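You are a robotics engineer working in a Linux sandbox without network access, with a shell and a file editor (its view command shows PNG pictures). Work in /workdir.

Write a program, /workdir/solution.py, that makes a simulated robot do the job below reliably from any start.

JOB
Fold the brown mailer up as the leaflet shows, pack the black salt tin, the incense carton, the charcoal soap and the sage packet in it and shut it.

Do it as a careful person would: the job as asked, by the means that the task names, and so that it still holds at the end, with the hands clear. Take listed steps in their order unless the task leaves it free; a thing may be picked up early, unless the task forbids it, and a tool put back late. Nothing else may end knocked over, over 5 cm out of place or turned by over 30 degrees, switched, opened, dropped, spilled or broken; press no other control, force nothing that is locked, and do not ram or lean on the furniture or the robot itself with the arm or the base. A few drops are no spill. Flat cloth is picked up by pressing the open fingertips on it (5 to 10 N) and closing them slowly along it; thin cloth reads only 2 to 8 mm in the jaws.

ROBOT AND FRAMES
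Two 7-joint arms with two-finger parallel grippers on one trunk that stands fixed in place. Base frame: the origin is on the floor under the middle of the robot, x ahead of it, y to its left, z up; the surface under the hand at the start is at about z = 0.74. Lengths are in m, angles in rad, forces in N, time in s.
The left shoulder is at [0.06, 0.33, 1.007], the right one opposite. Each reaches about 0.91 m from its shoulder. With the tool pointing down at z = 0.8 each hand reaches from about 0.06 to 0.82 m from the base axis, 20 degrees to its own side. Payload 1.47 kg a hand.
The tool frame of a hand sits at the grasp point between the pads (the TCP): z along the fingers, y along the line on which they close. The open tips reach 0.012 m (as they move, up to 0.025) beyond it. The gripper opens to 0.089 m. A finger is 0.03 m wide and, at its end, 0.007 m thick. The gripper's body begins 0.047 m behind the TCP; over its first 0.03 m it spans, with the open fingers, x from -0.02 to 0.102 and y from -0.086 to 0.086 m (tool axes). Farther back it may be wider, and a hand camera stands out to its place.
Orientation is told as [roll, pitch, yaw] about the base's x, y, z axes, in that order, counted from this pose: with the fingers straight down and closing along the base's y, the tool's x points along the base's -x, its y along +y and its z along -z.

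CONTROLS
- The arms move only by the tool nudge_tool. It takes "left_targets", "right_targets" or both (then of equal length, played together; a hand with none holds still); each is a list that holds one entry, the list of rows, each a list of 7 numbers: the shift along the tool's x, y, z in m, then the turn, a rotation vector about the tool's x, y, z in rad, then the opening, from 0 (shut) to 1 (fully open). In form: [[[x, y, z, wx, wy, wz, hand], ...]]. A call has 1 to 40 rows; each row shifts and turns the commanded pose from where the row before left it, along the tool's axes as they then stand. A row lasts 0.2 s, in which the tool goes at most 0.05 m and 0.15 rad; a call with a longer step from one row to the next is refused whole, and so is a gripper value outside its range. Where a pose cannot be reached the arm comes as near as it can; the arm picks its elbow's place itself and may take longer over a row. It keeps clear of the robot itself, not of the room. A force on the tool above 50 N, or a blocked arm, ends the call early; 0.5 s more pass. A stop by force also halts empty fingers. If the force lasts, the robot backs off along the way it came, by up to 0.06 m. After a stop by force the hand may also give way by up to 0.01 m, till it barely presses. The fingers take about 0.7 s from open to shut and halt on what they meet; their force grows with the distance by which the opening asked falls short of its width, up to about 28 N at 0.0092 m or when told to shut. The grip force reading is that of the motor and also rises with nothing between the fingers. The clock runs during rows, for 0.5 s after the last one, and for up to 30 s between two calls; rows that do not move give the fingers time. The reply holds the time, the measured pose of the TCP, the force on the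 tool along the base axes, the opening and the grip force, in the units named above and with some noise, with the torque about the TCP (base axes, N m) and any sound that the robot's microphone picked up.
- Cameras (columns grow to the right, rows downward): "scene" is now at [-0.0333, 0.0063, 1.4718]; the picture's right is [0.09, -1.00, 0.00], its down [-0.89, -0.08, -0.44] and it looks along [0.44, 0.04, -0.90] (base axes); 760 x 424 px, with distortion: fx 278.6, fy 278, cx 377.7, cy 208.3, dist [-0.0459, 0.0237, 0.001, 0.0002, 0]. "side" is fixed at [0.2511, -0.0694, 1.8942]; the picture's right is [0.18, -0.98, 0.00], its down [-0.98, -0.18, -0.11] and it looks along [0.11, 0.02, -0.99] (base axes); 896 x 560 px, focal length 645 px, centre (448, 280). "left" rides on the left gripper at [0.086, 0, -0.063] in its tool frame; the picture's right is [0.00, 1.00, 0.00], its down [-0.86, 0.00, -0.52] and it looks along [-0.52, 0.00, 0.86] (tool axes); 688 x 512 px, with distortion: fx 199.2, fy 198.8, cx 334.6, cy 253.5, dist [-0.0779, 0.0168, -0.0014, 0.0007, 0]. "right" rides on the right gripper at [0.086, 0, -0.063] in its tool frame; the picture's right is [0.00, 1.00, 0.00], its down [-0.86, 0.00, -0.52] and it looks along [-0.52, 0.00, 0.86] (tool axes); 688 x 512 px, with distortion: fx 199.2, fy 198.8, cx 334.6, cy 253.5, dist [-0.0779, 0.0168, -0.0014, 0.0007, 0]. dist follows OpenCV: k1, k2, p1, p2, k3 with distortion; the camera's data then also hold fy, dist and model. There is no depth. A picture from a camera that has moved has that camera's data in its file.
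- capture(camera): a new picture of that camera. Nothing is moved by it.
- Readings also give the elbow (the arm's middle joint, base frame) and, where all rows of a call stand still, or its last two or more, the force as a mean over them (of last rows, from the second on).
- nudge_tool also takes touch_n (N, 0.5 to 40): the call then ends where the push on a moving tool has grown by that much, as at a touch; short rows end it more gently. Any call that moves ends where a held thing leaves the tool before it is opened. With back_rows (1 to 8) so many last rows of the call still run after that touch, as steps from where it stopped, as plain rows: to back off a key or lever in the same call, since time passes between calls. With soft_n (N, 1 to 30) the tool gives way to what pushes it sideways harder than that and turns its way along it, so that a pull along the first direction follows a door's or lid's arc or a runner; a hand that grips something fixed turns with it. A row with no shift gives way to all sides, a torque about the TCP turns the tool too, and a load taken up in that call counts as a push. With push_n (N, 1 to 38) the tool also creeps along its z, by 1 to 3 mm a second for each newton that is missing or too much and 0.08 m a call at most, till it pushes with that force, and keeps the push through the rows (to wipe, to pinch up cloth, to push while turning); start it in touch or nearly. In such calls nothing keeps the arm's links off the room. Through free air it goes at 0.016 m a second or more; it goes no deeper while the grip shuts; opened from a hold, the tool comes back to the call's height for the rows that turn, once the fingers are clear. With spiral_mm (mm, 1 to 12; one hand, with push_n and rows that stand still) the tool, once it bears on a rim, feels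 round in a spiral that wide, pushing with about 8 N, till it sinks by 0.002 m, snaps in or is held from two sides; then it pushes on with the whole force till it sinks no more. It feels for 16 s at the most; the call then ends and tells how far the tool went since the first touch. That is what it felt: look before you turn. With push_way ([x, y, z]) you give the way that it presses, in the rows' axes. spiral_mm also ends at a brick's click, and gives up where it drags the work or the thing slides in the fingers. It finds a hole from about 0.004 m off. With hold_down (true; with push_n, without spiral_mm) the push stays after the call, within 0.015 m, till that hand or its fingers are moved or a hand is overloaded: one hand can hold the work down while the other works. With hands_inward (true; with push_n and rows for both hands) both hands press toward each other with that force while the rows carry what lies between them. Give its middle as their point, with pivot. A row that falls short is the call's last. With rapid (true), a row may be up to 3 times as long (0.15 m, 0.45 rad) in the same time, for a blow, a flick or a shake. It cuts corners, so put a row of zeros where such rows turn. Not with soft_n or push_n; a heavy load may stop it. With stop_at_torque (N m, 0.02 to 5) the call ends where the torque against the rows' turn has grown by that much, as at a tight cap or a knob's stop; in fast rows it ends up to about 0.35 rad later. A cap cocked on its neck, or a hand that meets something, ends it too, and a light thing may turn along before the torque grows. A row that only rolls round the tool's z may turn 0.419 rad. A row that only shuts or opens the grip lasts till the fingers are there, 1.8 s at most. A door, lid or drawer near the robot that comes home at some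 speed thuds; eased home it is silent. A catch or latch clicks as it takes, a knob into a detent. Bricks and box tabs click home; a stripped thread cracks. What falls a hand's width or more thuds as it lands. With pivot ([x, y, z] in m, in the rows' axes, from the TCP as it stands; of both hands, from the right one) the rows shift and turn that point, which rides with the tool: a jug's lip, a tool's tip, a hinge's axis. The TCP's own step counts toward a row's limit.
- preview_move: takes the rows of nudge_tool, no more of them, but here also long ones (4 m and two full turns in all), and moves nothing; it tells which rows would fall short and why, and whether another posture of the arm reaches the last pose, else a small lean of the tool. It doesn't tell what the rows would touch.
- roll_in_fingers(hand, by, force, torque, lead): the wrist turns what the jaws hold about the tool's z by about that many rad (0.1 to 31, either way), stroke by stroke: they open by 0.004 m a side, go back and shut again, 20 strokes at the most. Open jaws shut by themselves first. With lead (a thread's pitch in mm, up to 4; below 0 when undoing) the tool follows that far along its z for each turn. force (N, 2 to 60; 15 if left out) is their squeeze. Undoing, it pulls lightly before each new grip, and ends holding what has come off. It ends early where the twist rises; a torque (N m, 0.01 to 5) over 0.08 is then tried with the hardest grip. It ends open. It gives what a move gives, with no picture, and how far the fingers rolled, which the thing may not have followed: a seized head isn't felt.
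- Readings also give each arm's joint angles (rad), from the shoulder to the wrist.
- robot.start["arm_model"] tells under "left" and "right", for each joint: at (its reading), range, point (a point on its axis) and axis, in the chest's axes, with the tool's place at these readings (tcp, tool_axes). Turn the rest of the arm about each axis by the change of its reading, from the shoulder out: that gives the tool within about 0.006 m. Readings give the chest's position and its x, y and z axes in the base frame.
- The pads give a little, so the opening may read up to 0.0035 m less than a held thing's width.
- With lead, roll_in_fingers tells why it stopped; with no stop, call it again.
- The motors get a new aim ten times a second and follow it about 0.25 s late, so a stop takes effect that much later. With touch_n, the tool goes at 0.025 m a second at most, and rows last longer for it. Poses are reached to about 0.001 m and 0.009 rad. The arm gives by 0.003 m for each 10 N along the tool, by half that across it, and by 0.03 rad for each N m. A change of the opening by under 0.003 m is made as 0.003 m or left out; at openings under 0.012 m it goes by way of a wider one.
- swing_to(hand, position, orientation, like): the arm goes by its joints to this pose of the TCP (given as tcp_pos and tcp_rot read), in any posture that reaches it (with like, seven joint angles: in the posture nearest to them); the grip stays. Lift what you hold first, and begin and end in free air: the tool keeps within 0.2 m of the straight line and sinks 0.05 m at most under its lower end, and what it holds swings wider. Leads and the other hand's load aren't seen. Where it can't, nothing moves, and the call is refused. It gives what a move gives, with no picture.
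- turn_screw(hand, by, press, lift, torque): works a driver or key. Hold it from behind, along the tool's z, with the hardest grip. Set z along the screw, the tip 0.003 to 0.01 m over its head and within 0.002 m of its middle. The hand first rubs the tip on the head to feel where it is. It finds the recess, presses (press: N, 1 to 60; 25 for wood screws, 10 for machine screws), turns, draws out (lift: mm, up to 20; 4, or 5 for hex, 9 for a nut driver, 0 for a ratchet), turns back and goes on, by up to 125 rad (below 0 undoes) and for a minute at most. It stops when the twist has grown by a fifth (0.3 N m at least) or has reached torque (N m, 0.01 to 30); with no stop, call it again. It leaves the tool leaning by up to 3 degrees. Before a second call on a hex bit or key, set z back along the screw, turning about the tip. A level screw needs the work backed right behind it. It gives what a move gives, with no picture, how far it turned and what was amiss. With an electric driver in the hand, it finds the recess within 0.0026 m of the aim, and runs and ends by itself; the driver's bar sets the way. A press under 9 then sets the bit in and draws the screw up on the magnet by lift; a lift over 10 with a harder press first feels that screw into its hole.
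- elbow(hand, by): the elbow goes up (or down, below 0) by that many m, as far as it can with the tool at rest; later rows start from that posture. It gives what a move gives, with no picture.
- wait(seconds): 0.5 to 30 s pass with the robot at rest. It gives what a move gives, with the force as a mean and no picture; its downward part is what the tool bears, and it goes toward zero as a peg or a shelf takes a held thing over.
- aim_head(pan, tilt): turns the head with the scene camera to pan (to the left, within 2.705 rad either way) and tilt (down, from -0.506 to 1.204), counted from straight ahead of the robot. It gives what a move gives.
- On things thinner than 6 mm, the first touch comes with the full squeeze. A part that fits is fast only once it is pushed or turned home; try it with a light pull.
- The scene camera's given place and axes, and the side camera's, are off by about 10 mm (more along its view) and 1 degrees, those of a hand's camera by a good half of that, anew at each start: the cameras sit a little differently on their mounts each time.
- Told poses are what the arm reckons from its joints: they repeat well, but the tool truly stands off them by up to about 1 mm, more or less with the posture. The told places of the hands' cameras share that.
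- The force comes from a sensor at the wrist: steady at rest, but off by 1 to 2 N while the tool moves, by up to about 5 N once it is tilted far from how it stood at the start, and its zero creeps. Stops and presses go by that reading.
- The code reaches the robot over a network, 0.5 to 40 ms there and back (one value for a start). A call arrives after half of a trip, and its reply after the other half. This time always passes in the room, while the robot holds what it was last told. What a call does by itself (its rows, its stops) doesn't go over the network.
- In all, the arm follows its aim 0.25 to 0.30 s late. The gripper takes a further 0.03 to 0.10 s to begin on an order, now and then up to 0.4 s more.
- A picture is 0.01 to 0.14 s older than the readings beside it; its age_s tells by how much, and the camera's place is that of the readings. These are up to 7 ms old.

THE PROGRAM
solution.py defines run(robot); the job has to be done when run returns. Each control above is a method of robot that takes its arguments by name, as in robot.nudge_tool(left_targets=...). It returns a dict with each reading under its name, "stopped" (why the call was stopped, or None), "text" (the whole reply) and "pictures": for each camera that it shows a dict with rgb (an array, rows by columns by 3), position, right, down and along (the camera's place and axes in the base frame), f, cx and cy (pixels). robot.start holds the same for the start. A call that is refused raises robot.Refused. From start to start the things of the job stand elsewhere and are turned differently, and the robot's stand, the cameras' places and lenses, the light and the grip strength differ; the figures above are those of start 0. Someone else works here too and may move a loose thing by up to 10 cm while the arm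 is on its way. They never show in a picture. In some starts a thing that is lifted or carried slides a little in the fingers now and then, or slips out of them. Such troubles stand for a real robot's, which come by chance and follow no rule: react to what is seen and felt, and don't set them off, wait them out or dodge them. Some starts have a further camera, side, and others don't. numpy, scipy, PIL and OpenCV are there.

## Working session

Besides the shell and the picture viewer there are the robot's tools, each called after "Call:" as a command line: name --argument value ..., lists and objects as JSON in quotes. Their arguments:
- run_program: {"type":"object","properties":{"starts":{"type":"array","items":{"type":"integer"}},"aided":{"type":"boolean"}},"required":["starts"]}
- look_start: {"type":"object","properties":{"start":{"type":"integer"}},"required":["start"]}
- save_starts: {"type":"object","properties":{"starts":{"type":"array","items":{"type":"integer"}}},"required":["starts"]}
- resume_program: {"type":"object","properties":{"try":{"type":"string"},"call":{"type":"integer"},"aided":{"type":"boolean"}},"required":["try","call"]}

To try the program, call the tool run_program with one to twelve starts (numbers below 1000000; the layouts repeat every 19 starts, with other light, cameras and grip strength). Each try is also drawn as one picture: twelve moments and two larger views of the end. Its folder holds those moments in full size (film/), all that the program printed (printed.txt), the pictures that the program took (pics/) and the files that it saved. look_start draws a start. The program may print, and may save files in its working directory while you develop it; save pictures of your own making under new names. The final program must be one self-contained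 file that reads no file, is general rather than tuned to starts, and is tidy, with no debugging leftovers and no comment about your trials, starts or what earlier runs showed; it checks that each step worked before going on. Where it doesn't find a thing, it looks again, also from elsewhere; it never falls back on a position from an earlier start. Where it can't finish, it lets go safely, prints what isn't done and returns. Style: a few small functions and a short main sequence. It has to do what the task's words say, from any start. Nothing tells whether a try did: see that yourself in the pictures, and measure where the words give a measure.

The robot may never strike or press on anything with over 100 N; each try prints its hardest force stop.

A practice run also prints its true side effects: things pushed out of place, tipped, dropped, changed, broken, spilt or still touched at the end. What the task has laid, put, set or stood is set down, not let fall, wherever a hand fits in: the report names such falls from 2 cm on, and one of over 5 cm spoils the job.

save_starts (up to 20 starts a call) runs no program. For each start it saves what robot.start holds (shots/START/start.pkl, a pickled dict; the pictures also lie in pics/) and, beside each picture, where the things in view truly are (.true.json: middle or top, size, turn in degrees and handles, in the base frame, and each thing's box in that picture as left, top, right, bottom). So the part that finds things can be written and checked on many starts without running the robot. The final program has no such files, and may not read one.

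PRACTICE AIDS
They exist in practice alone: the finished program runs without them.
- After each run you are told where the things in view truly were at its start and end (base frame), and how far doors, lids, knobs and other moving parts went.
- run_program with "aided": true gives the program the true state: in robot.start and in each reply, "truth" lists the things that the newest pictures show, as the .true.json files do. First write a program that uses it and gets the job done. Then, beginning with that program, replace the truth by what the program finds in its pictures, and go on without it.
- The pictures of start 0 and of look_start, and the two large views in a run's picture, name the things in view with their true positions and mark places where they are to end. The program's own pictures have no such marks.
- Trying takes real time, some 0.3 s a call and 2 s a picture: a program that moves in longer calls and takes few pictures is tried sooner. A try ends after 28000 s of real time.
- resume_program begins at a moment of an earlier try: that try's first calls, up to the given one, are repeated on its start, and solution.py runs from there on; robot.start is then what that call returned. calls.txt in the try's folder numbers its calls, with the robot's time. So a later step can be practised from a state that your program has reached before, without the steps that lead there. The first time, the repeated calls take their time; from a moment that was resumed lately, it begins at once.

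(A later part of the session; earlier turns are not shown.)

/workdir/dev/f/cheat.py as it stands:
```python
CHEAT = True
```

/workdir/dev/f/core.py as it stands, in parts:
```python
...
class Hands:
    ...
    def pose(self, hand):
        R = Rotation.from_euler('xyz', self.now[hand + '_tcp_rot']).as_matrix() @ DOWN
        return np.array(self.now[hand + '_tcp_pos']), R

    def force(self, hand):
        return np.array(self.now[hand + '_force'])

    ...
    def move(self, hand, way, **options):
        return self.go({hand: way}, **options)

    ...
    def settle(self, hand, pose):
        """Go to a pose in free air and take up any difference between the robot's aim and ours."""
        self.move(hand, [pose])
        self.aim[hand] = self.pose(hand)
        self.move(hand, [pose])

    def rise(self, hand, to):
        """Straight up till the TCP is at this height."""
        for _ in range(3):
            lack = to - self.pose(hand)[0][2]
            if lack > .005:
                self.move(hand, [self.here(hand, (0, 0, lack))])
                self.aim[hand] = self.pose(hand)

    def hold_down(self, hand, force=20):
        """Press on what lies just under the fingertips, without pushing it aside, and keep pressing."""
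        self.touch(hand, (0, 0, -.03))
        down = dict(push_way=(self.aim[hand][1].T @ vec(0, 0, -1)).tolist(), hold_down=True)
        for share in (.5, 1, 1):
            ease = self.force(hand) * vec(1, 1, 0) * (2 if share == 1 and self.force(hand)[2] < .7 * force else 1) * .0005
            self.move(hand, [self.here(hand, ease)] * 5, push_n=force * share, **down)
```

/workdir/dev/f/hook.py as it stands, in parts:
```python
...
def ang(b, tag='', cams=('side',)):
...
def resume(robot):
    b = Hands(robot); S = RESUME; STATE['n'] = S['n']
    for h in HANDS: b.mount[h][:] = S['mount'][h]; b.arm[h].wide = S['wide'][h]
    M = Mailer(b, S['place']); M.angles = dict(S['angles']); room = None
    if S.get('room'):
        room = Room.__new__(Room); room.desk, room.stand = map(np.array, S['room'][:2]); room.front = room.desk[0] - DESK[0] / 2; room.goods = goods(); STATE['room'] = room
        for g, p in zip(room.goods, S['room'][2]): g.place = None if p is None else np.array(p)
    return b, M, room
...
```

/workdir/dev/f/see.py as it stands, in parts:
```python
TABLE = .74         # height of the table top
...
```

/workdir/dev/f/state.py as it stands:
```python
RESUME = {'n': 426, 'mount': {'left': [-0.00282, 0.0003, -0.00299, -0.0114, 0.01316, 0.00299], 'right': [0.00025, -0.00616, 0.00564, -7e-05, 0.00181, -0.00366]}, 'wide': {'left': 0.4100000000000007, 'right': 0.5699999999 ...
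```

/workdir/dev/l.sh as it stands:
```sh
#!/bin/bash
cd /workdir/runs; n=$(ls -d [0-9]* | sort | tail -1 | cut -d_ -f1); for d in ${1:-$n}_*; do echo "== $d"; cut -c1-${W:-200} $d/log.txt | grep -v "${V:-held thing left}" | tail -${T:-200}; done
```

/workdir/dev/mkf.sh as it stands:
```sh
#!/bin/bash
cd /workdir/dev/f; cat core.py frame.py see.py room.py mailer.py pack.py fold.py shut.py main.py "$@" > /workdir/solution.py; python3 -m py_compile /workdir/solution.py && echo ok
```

Call:
resume_program --try "070_start1" --call 426 --aided true

```text
start 1: the program ran to its end; ended at 672 s after 55 calls; force stops 0; side effects: order box right front ear is still touched; order box right back ear is still touched; order box left side is still touched; order box right dust is still touched; picture: runs/071_start1/film.png
truly, at the start (base frame, m): brown mailer middle [0.419, -0.018, 0.741], turned -98.0 degrees; black salt tin middle [0.571, 0.159, 0.749], turned 100.0 degrees; brown mailer inside top [0.423, -0.019, 0.743], turned -98.0 degrees; incense carton middle [0.728, 0.147, 0.749], turned 42.0 degrees; charcoal soap middle [0.416, -0.448, 0.749], turned 25.0 degrees; sage packet middle [0.523, -0.347, 0.749], turned 99.0 degrees; brown mailer left lid wing middle [0.606, 0.063, 0.741], turned to 0.0 degrees (shut 90.0, open 0.0); brown mailer right inner wall middle [0.393, -0.21, 0.741], turned to 0.0 degrees (shut 90.0, open 0.0); brown mailer left back ear middle [0.52, 0.084, 0.741], turned to 0.0 degrees (shut 90.0, open 0.0); brown mailer right wall top middle [0.397, -0.177, 0.741], turned to 0.0 degrees (shut 90.0, open 0.0); brown mailer left inner wall middle [0.445, 0.174, 0.741], turned to 0.0 degrees (shut 90.0, open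 0.0); brown mailer left wall top middle [0.44, 0.14, 0.741], turned to 0.0 degrees (shut 90.0, open 0.0); leaflet middle [0.716, -0.421, 0.873], turned -91.0 degrees; brown mailer right back ear middle [0.489, -0.144, 0.741], turned to 0.0 degrees (shut 90.0, open 0.0); brown mailer left outer wall middle [0.435, 0.106, 0.741], turned to -0.0 degrees (shut 90.0, open 0.0); brown mailer right outer wall middle [0.402, -0.142, 0.741], turned to -0.0 degrees (shut 90.0, open 0.0)
truly, at the end (base frame, m): brown mailer middle [0.437, 0.105, 0.743], turned -91.0 degrees; black salt tin middle [0.65, 0.392, 0.75], turned 121.0 degrees; brown mailer inside top [0.441, 0.105, 0.744], turned -91.0 degrees; incense carton middle [0.68, 0.319, 0.749], turned 57.0 degrees; charcoal soap middle [0.416, -0.448, 0.749], turned 25.0 degrees; sage packet middle [0.523, -0.347, 0.749], turned 99.0 degrees; brown mailer left inner wall middle [0.438, 0.191, 0.777], turned to 104.7 degrees (shut 90.0, open 0.0); brown mailer left outer wall middle [0.438, 0.198, 0.775], turned to 89.8 degrees (shut 90.0, open 0.0); brown mailer left front ear middle [0.407, 0.196, 0.773], turned to 89.5 degrees (shut 90.0, open 0.0); brown mailer left wall top middle [0.438, 0.195, 0.808], turned to 74.4 degrees (shut 90.0, open 0.0); brown mailer left back ear middle [0.469, 0.195, 0.773], turned to 89.5 degrees (shut 90.0, open 0.0); brown mailer right front ear middle [0.404, 0.014, 0.771], turned to 87.5 degrees (shut 90.0, open 0.0); brown mailer right back ear middle [0.466, 0.013, 0.771], turned to 86.6 degrees (shut 90.0, open 0.0); brown mailer right outer wall middle [0.435, -0.014, 0.76], turned to 36.5 degrees (shut 90.0, open 0.0); brown mailer right wall top middle [0.434, -0.042, 0.781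], turned to 5.8 degrees (shut 90.0, open 0.0); brown mailer right inner wall middle [0.434, -0.059, 0.81], turned to 18.8 degrees (shut 90.0, open 0.0)
truly, parts that move: brown mailer left lid wing turns from 90 (shut) to 0 (open) degrees: 0 at the start, -1.1 to 0.1 on the way, -1.1 at the end; brown mailer right inner wall turns from 90 (shut) to 0 (open) degrees: 0 at the start, 0 to 41.5 on the way, 18.8 at the end; brown mailer left back ear turns from 90 (shut) to 0 (open) degrees: 0 at the start, -1.2 to 134.3 on the way, 89.5 at the end; brown mailer right wall top turns from 90 (shut) to 0 (open) degrees: 0 at the start, -0.3 to 16.8 on the way, 5.8 at the end; brown mailer left inner wall turns from 90 (shut) to 0 (open) degrees: 0 at the start, 0 to 109.9 on the way, 104.7 at the end; brown mailer left wall top turns from 90 (shut) to 0 (open) degrees: 0 at the start, -0.2 to 98.2 on the way, 74.4 at the end; brown mailer right back ear turns from 90 (shut) to 0 (open) degrees: 0 at the start, -1.6 to 133.4 on the way, 86.6 at the end; brown mailer left outer wall turns from 90 (shut) to 0 (open) degrees: -0 at the start, -0 to 91.4 on the way, 89.8 at the end
```

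```bash
cd /workdir; dev/l.sh
```

```text
== 071_start1
429 start o31.7 gf0.4 F[ 0.4 -1.   0.6] [ 0.435  0.104 -1.   ] back=90.6 front=91.1 lbe=89.5 lfe=89.5 ll=62.9 lr=97.9 lw=89.1 rbe=85.6 rfe=86.6 rr=5.8 rw=34.6 rg=-0.8
433 0.027 o28.8 gf3.6 F[-0.5 -2.8  0.1]  
437 0.024 o25.5 gf3.8 F[-0.7 -2.8 -1.9]  ll=73.4 lr=90.4
441 0.021 o22.9 gf6.2 F[-0.3 -2.3 -2.4]  ll=82.6 lr=84.0
445 0.018 o20.9 gf8.2 F[-1.1 -0.8 -2.5]  ll=88.8 lr=79.8
449 0.015 o16.7 gf4.8 F[-0.2  0.2 -2.2]  ll=99.4 lr=73.2
453 0.012 o13.6 gf6.2 F[-1.3  0.3 -2.4]  ll=105.9 lr=69.9
457 0.009 o10.8 gf5.6 F[-0.8  0.7 -2.8]  ll=109.5 lr=69.3
461 0.006 o9.7 gf9.9 F[-1.2  2.  -3.8]  lr=70.2
465 0.003 o9.7 gf22.0 F[-1.5  1.7 -4.6] [ 0.437  0.106 -1.   ] 
469 0.006 o9.7 gf10.2 F[-0.7  2.2 -3. ]  ll=109.0 lr=71.0 rl=18.8 rw=35.3
473 0.009 o9.7 gf21.7 F[-0.1  2.9 -0.4]  ll=106.8 lr=73.3 rbe=86.6 rfe=87.5 rw=36.5
477 0.012 o12.8 gf0.9 F[0.5 1.6 0.3]  ll=105.0 lr=74.1
481 0.015 o16.1 gf0.6 F[-1.3  2.   0. ]  
```

```bash
cd /workdir
cat > dev/f/e.py <<'E'
def run(robot):
    b, M, room = resume(robot); hand = 'left'; s = 1
    def at(d, z, gap=0., lean=0, yaw=0):
        return M.pose((-.008, s * (.0932 + d), z), s * yaw, (0, s * lean), gap, -s)
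    def say(t): ang(b, '%s o%.1f gf%.1f F%s' % (t, b.now['left_opening'] * 1e3, b.now['left_gripper_force'], b.force(hand)), ('right', 'left', 'side'))
    def pinch(gap, z): return at(min(.0015 - gap, -.0032 - gap / 2), z, gap)
    b.move(hand, [at(-.028, .015, .032)])
    b.move(hand, [pinch(gap, .015) for gap in np.arange(.03, .011, -.003)]); say(12)
    b.move(hand, [pinch(.009, .015)] * 4); say(9)
    b.move(hand, [pinch(.006, .014)] * 6); say(6)
    for z in (.012, .01, .008, .006, .004):
        b.move(hand, [pinch(.006, z)] * 3); say(z)
    b.move(hand, [pinch(.006, .009)] + [pinch(.018, .009)] * 4); say('open')
    b.move(hand, [at(-.0185, .009, .03)] * 2)
    b.rise(hand, TABLE + .11); say('up')
    b.settle(hand, at(-.004, .08))
    b.hold_down(hand, 20); say('pressed')
E
dev/mkf.sh hook.py cheat.py state.py e.py
```

```text
ok
```

Call:
resume_program --try "070_start1" --call 426 --aided true

```text
start 1: the program ran to its end; ended at 675 s after 51 calls; force stops 0; side effects: order box right front ear is still touched; order box right back ear is still touched; order box left roll is still touched; order box lid is still touched; order box right dust is still touched; picture: runs/072_start1/film.png
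truly, at the start (base frame, m): brown mailer middle [0.419, -0.018, 0.741], turned -98.0 degrees; black salt tin middle [0.571, 0.159, 0.749], turned 100.0 degrees; brown mailer inside top [0.423, -0.019, 0.743], turned -98.0 degrees; incense carton middle [0.728, 0.147, 0.749], turned 42.0 degrees; charcoal soap middle [0.416, -0.448, 0.749], turned 25.0 degrees; sage packet middle [0.523, -0.347, 0.749], turned 99.0 degrees; brown mailer left lid wing middle [0.606, 0.063, 0.741], turned to 0.0 degrees (shut 90.0, open 0.0); brown mailer right inner wall middle [0.393, -0.21, 0.741], turned to 0.0 degrees (shut 90.0, open 0.0); brown mailer left back ear middle [0.52, 0.084, 0.741], turned to 0.0 degrees (shut 90.0, open 0.0); brown mailer right wall top middle [0.397, -0.177, 0.741], turned to 0.0 degrees (shut 90.0, open 0.0); brown mailer left inner wall middle [0.445, 0.174, 0.741], turned to 0.0 degrees (shut 90.0, open 0.0); brown mailer left wall top middle [0.44, 0.14, 0.741], turned to 0.0 degrees (shut 90.0, open 0.0); leaflet middle [0.716, -0.421, 0.873], turned -91.0 degrees; brown mailer right back ear middle [0.489, -0.144, 0.741], turned to 0.0 degrees (shut 90.0, open 0.0); brown mailer left outer wall middle [0.435, 0.106, 0.741], turned to -0.0 degrees (shut 90.0, open 0.0); brown mailer right outer wall middle [0.402, -0.142, 0.741], turned to -0.0 degrees (shut 90.0, open 0.0)
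truly, at the end (base frame, m): brown mailer middle [0.436, 0.104, 0.741], turned -91.0 degrees; black salt tin middle [0.65, 0.392, 0.75], turned 121.0 degrees; brown mailer inside top [0.44, 0.104, 0.743], turned -91.0 degrees; incense carton middle [0.68, 0.319, 0.749], turned 57.0 degrees; charcoal soap middle [0.416, -0.448, 0.749], turned 25.0 degrees; sage packet middle [0.523, -0.347, 0.749], turned 99.0 degrees; brown mailer left wall top middle [0.437, 0.194, 0.806], turned to 71.8 degrees (shut 90.0, open 0.0); brown mailer right back ear middle [0.465, 0.012, 0.771], turned to 86.1 degrees (shut 90.0, open 0.0); brown mailer right front ear middle [0.403, 0.013, 0.771], turned to 86.8 degrees (shut 90.0, open 0.0); brown mailer left inner wall middle [0.437, 0.191, 0.776], turned to 107.2 degrees (shut 90.0, open 0.0); brown mailer left outer wall middle [0.437, 0.198, 0.773], turned to 89.7 degrees (shut 90.0, open 0.0); brown mailer right outer wall middle [0.434, -0.015, 0.759], turned to 34.6 degrees (shut 90.0, open 0.0); brown mailer right wall top middle [0.433, -0.044, 0.78], turned to 5.8 degrees (shut 90.0, open 0.0); brown mailer left lid wing middle [0.495, 0.208, 0.86], turned to -1.0 degrees (shut 90.0, open 0.0); brown mailer right lid wing middle [0.491, -0.002, 0.86], turned to -0.8 degrees (shut 90.0, open 0.0); brown mailer right inner wall middle [0.433, -0.062, 0.808], turned to 18.8 degrees (shut 90.0, open 0.0)
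truly, parts that move: brown mailer left lid wing turns from 90 (shut) to 0 (open) degrees: 0 at the start, -1 to 0 on the way, -1 at the end; brown mailer right inner wall turns from 90 (shut) to 0 (open) degrees: 0 at the start, 0 to 18.8 on the way, 18.8 at the end; brown mailer left back ear turns from 90 (shut) to 0 (open) degrees: 0 at the start, 0 to 0 on the way, 0 at the end; brown mailer right wall top turns from 90 (shut) to 0 (open) degrees: 0 at the start, 0 to 5.8 on the way, 5.8 at the end; brown mailer left inner wall turns from 90 (shut) to 0 (open) degrees: 0 at the start, 0 to 110.7 on the way, 107.2 at the end; brown mailer left wall top turns from 90 (shut) to 0 (open) degrees: 0 at the start, 0 to 97.9 on the way, 71.8 at the end; brown mailer right back ear turns from 90 (shut) to 0 (open) degrees: 0 at the start, 0 to 86.1 on the way, 86.1 at the end; brown mailer left outer wall turns from 90 (shut) to 0 (open) degrees: -0 at the start, -0 to 90 on the way, 89.7 at the end
```

```bash
cd /workdir; dev/l.sh
```

```text
== 072_start1
431 12 o16.5 gf13.8 F[-0.5 -4.8  1.2] [ 0.436  0.104 -1.   ] back=90.6 front=91.2 ll=100.5 lr=72.5 lw=89.4 rbe=85.7 rfe=86.6 rl=18.8 rr=5.8 rw=34.6 rg=-0.8
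435 9 o9.2 gf9.6 F[-0.8 -1.5  0.1]  ll=110.7 lr=69.4 lw=90.0
439 6 o9.2 gf9.2 F[-0.3 -0.2  2.7]  
443 0.012 o9.2 gf9.4 F[-2.4  0.7  7.6]  
447 0.01 o9.2 gf9.4 F[-3.5  1.3 11.1]  
451 0.008 o9.2 gf8.9 F[-2.6  2.9 11.2]  
455 0.006 o9.2 gf8.9 F[-2.8  3.  11.5]  lfe=89.6
459 0.004 o9.2 gf9.3 F[-1.9  1.9 11.5]  
463 open o18.0 gf0.2 F[-0.7  0.3 -0.2]  ll=109.0
468 up o29.9 gf0.0 F[ 0.1 -0.1 -0.2]  lg=-1.0
477 pressed o0.0 gf17.6 F[-0.8 -0.4 19.2]  back=91.1 ll=107.2 lr=71.8
```

```bash
cd /workdir; wc -l dev/f/*.py; cat dev/mkf.sh; cat dev/dry.sh
```

```text
    1 dev/f/cheat.py
  182 dev/f/core.py
   17 dev/f/e.py
  208 dev/f/fold.py
   43 dev/f/frame.py
  117 dev/f/hook.py
   88 dev/f/mailer.py
   19 dev/f/main.py
  143 dev/f/pack.py
  132 dev/f/room.py
  194 dev/f/see.py
   86 dev/f/shut.py
    1 dev/f/state.py
 1231 total
#!/bin/bash
cd /workdir/dev/f; cat core.py frame.py see.py room.py mailer.py pack.py fold.py shut.py main.py "$@" > /workdir/solution.py; python3 -m py_compile /workdir/solution.py && echo ok
#!/bin/bash
cd /workdir; dev/py dev/fake.py 0 1 2 3 4 5 6 7 8 9 > tmp/a.txt 2>&1 & dev/py dev/fake.py 10 11 12 13 14 15 16 17 18 > tmp/b.txt 2>&1; wait; cat tmp/a.txt tmp/b.txt
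```

```bash
cd /workdir/dev/f; cat core.py frame.py
```

```text
from contextlib import suppress
from itertools import permutations

import cv2
import numpy as np
from scipy.optimize import least_squares
from scipy.spatial import cKDTree
from scipy.spatial.transform import Rotation

HANDS = ('left', 'right')
SIDE = {'left': 1, 'right': -1}
OTHER = {'left': 'right', 'right': 'left'}
OUT = {'left': -90, 'right': 90}    # yaw at which a hand's camera is on its outer side
DOWN = np.diag([-1., 1., -1.])      # tool axes with the fingers straight down
FULL = 0.0888                       # widest opening


class Stuck(Exception):
    """A step did not work."""


def vec(*v):
    return np.array(v, float)


def rot(axis, deg):
    return Rotation.from_euler(axis, deg, degrees=True).as_matrix()


def rotvec(R):
    return Rotation.from_matrix(R).as_rotvec()


def turned(v):
    return Rotation.from_rotvec(v).as_matrix()


def reach(gap):
    """How far the fingertips stand beyond the TCP at this opening."""
    return np.sqrt(.055 ** 2 - (gap / 2 - .0089) ** 2) - .0299


class Arm:
    """Kinematics of one arm, from the robot's own model."""

    def __init__(self, model, chest):
        self.at, self.range = np.array(model['at']), np.array(model['range'])
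        self.points = np.array(model['point']) + chest
        self.axes = np.array(model['axis']) / np.linalg.norm(model['axis'], axis=1)[:, None]
        self.tcp = np.array(model['tcp']) + chest
        self.R = Rotation.from_matrix(np.array(model['tool_axes']).T).as_matrix()
        self.wide = .37     # how far out to its side the elbow may go

    def forward(self, q):
        R, t, points, axes = np.eye(3), np.zeros(3), [], []
        for point, axis, Q in zip(self.points, self.axes, turned(self.axes * (q - self.at)[:, None])):
            points.append(R @ point + t)
            axes.append(R @ axis)
            t, R = t + R @ (point - Q @ point), R @ Q
        p, points, axes = R @ self.tcp + t, np.array(points), np.array(axes)
        return p, R @ self.R, np.vstack([np.cross(axes, p - points).T, axes.T]), points

    def bearing(self, point):
        return np.arctan2(point[1] - self.points[0][1], point[0] - self.points[0][0])

    def swept(self, start, end):
        """By how many degrees the hand turns if it goes from one spot to another with its wrist still."""
        return np.degrees(self.bearing(end) - self.bearing(start))

    def solve(self, p, R):
        """Joint angles for a pose, with the elbow up and not too far out; and how badly they do."""
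        out = vec(0, np.sign(self.points[0][1]), 0)
        q = vec(self.bearing(p - R[:, 2] * .2) * self.axes[0][2], 0, 0, 2.2, 0, 1, 0)
        q[6] = rotvec(self.forward(q)[1].T @ R)[2] * np.sign(self.axes[6] @ self.R[:, 2])
        for upright in (True, False):
            for _ in range(60):
                a, B, J, points = self.forward(q)
                err = np.r_[p - a, .3 * rotvec(R @ B.T), -q[2] if upright else self.wide - points[3] @ out]
                if np.abs(err).max() < 1e-4:
                    break
                elbow = np.eye(7)[2] if upright else np.cross(J[3:].T, points[3] - points) @ out * (np.arange(7) < 3)
                J = np.vstack([J[:3], .3 * J[3:], elbow])
                step = J.T @ np.linalg.solve(J @ J.T + 2e-4 * np.eye(7), err)
                q += step * min(1, .4 / np.abs(step).max())
            if points[3] @ out < self.wide:
                break
        q[[4, 6]] = (q[[4, 6]] + np.pi) % (2 * np.pi) - np.pi
        margin = np.minimum(q - self.range[:, 0], self.range[:, 1] - q)
        return q, np.abs(err).max() + .1 * np.maximum(0, .2 - margin).sum()


class Hands:
    """Both hands, moved by absolute poses (position, axes, opening) in the base frame."""

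    def __init__(self, robot):
        self.robot, self.now = robot, robot.start
        chest = np.array(robot.start['chest position'])
        self.arm = {h: Arm(robot.start['arm_model'][h], chest) for h in HANDS}
        self.aim = {h: self.pose(h) for h in HANDS}
        self.gap = {h: self.now[h + '_opening'] for h in HANDS}
        self.mount = {h: np.zeros(6) for h in HANDS}
        self.clicks = 0

    def view(self, hand):
        return View(self.robot.capture(camera=hand)['pictures'][hand], self.mount[hand])

    def pose(self, hand):
        R = Rotation.from_euler('xyz', self.now[hand + '_tcp_rot']).as_matrix() @ DOWN
        return np.array(self.now[hand + '_tcp_pos']), R

    def force(self, hand):
        return np.array(self.now[hand + '_force'])

    def holds(self, hand):
        return self.now[hand + '_gripper_force'] > 1.5 and self.now[hand + '_opening'] > self.gap[hand] + .0005

    def steps(self, ways, step, turn):
        """Cut the hands' ways into steps short enough for a row, keeping the hands in time with each other."""
        last = [(*self.aim[h], self.gap[h]) for h in ways]
        for poses in zip(*ways.values()):
            legs = [(p, R, gap, q - p, rotvec(R.T @ Q), g - gap) for (p, R, gap), (q, Q, g) in zip(last, poses)]
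            n = int(np.ceil(max(max(np.linalg.norm(leg[3]) / step, np.linalg.norm(leg[4]) / turn, .5) for leg in legs) - 1e-6))
            for t in np.arange(1, n + 1) / n:
                yield [(p + shift * t, R @ turned(spin * t), gap + wider * t) for p, R, gap, shift, spin, wider in legs]
            last = poses

    def go(self, ways, step=.04, turn=.13, **options):
        """Lead one or both hands through lists of poses; True if the move was stopped early."""
        steps = list(self.steps(ways, step, turn))
        for first in range(0, len(steps), 40):
            rows = {h: [] for h in ways}
            for poses in steps[first:first + 40]:
                for hand, (q, Q, gap) in zip(ways, poses):
                    p, R = self.aim[hand]
                    rows[hand].append(np.r_[R.T @ (q - p), rotvec(R.T @ Q), np.clip(gap / FULL, 0, 1)].tolist())
                    self.aim[hand], self.gap[hand] = (q, Q), gap
            self.now = self.robot.nudge_tool(**{h + '_targets': [rows[h]] for h in ways}, **options)
            self.clicks += str(self.now.get('heard')).count('click')
            if self.now['stopped'] or 'push_n' in options:
                self.aim.update({h: self.pose(h) for h in ways})
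            if self.now['stopped']:
                return True
        return False

    def move(self, hand, way, **options):
        return self.go({hand: way}, **options)

    def here(self, hand, shift=(0, 0, 0), gap=None):
        p, R = self.aim[hand]
        return p + shift, R, self.gap[hand] if gap is None else gap

    def swing(self, hand, pose):
        """Go by the joints to a pose in free air, in the elbow-up posture."""
        p, R, gap = pose
        self.now = self.robot.swing_to(hand=hand, position=p.tolist(), like=self.arm[hand].solve(p, R)[0].tolist(),
                                       orientation=Rotation.from_matrix(R @ DOWN).as_euler('xyz').tolist())
        self.aim[hand] = self.pose(hand) if self.now['stopped'] else (p, R)

    def touch(self, hand, shift, force=3, step=.04):
        return self.move(hand, [self.here(hand, shift)], touch_n=force, step=step)

    def settle(self, hand, pose):
        """Go to a pose in free air and take up any difference between the robot's aim and ours."""
        self.move(hand, [pose])
        self.aim[hand] = self.pose(hand)
        self.move(hand, [pose])

    def rise(self, hand, to):
        """Straight up till the TCP is at this height."""
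        for _ in range(3):
            lack = to - self.pose(hand)[0][2]
            if lack > .005:
                self.move(hand, [self.here(hand, (0, 0, lack))])
                self.aim[hand] = self.pose(hand)

    def hold_down(self, hand, force=20):
        """Press on what lies just under the fingertips, without pushing it aside, and keep pressing."""
        self.touch(hand, (0, 0, -.03))
        down = dict(push_way=(self.aim[hand][1].T @ vec(0, 0, -1)).tolist(), hold_down=True)
        for share in (.5, 1, 1):
            ease = self.force(hand) * vec(1, 1, 0) * (2 if share == 1 and self.force(hand)[2] < .7 * force else 1) * .0005
            self.move(hand, [self.here(hand, ease)] * 5, push_n=force * share, **down)


class Frame:
    """Axes u, v, z at a place (x, y, yaw) on the table."""

    def __init__(self, place):
        self.place = np.array(place, float)

    @property
    def R(self):
        return rot('z', self.place[2])

    def point(self, u, v, z):
        return vec(*self.place[:2], TABLE) + self.R @ vec(u, v, z)

    def spot(self, at):
        return vec(*self.point(*at, 0)[:2], self.place[2])

    def pose(self, at, yaw=0, lean=(0, 0), gap=0., finger=0):
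        """The pose that puts a fingertip (-1, 1, or 0 for between them) at a point; the wrist leans toward u, v."""
        R = self.R @ turned(np.radians([-lean[1], lean[0], 0])) @ rot('z', yaw) @ DOWN
        return self.point(*at) - R @ vec(0, finger * gap / 2, reach(gap)), R, gap

    def tip(self, pose, gap, finger=0):
        return self.R.T @ (pose[0] + pose[1] @ vec(0, finger * gap / 2, reach(gap)) - self.point(0, 0, 0))


class Crease:
    """A level crease of the mailer, worked by the outer finger of a hand that closes across it."""

    def __init__(self, frame, at, out, yaw):
        self.frame, self.at, self.out, self.yaw = frame, vec(*at), vec(*out), yaw
        self.finger = np.sign(rot('z', yaw)[:2, 1] @ self.out)

    def place(self, d, z, lean=3, gap=FULL):
        return self.frame.pose((*(self.at + self.out * d), z), self.yaw, self.out * lean, gap, self.finger)

    def arc(self, r, deg, lean=3, gap=FULL, z=0.):
        return self.place(r * np.cos(np.radians(deg)), z + r * np.sin(np.radians(deg)), lean, gap)

    def tip(self, pose, gap=FULL):
        p = self.frame.tip(pose, gap, self.finger)
        return (p[:2] - self.at) @ self.out, p[2]
```

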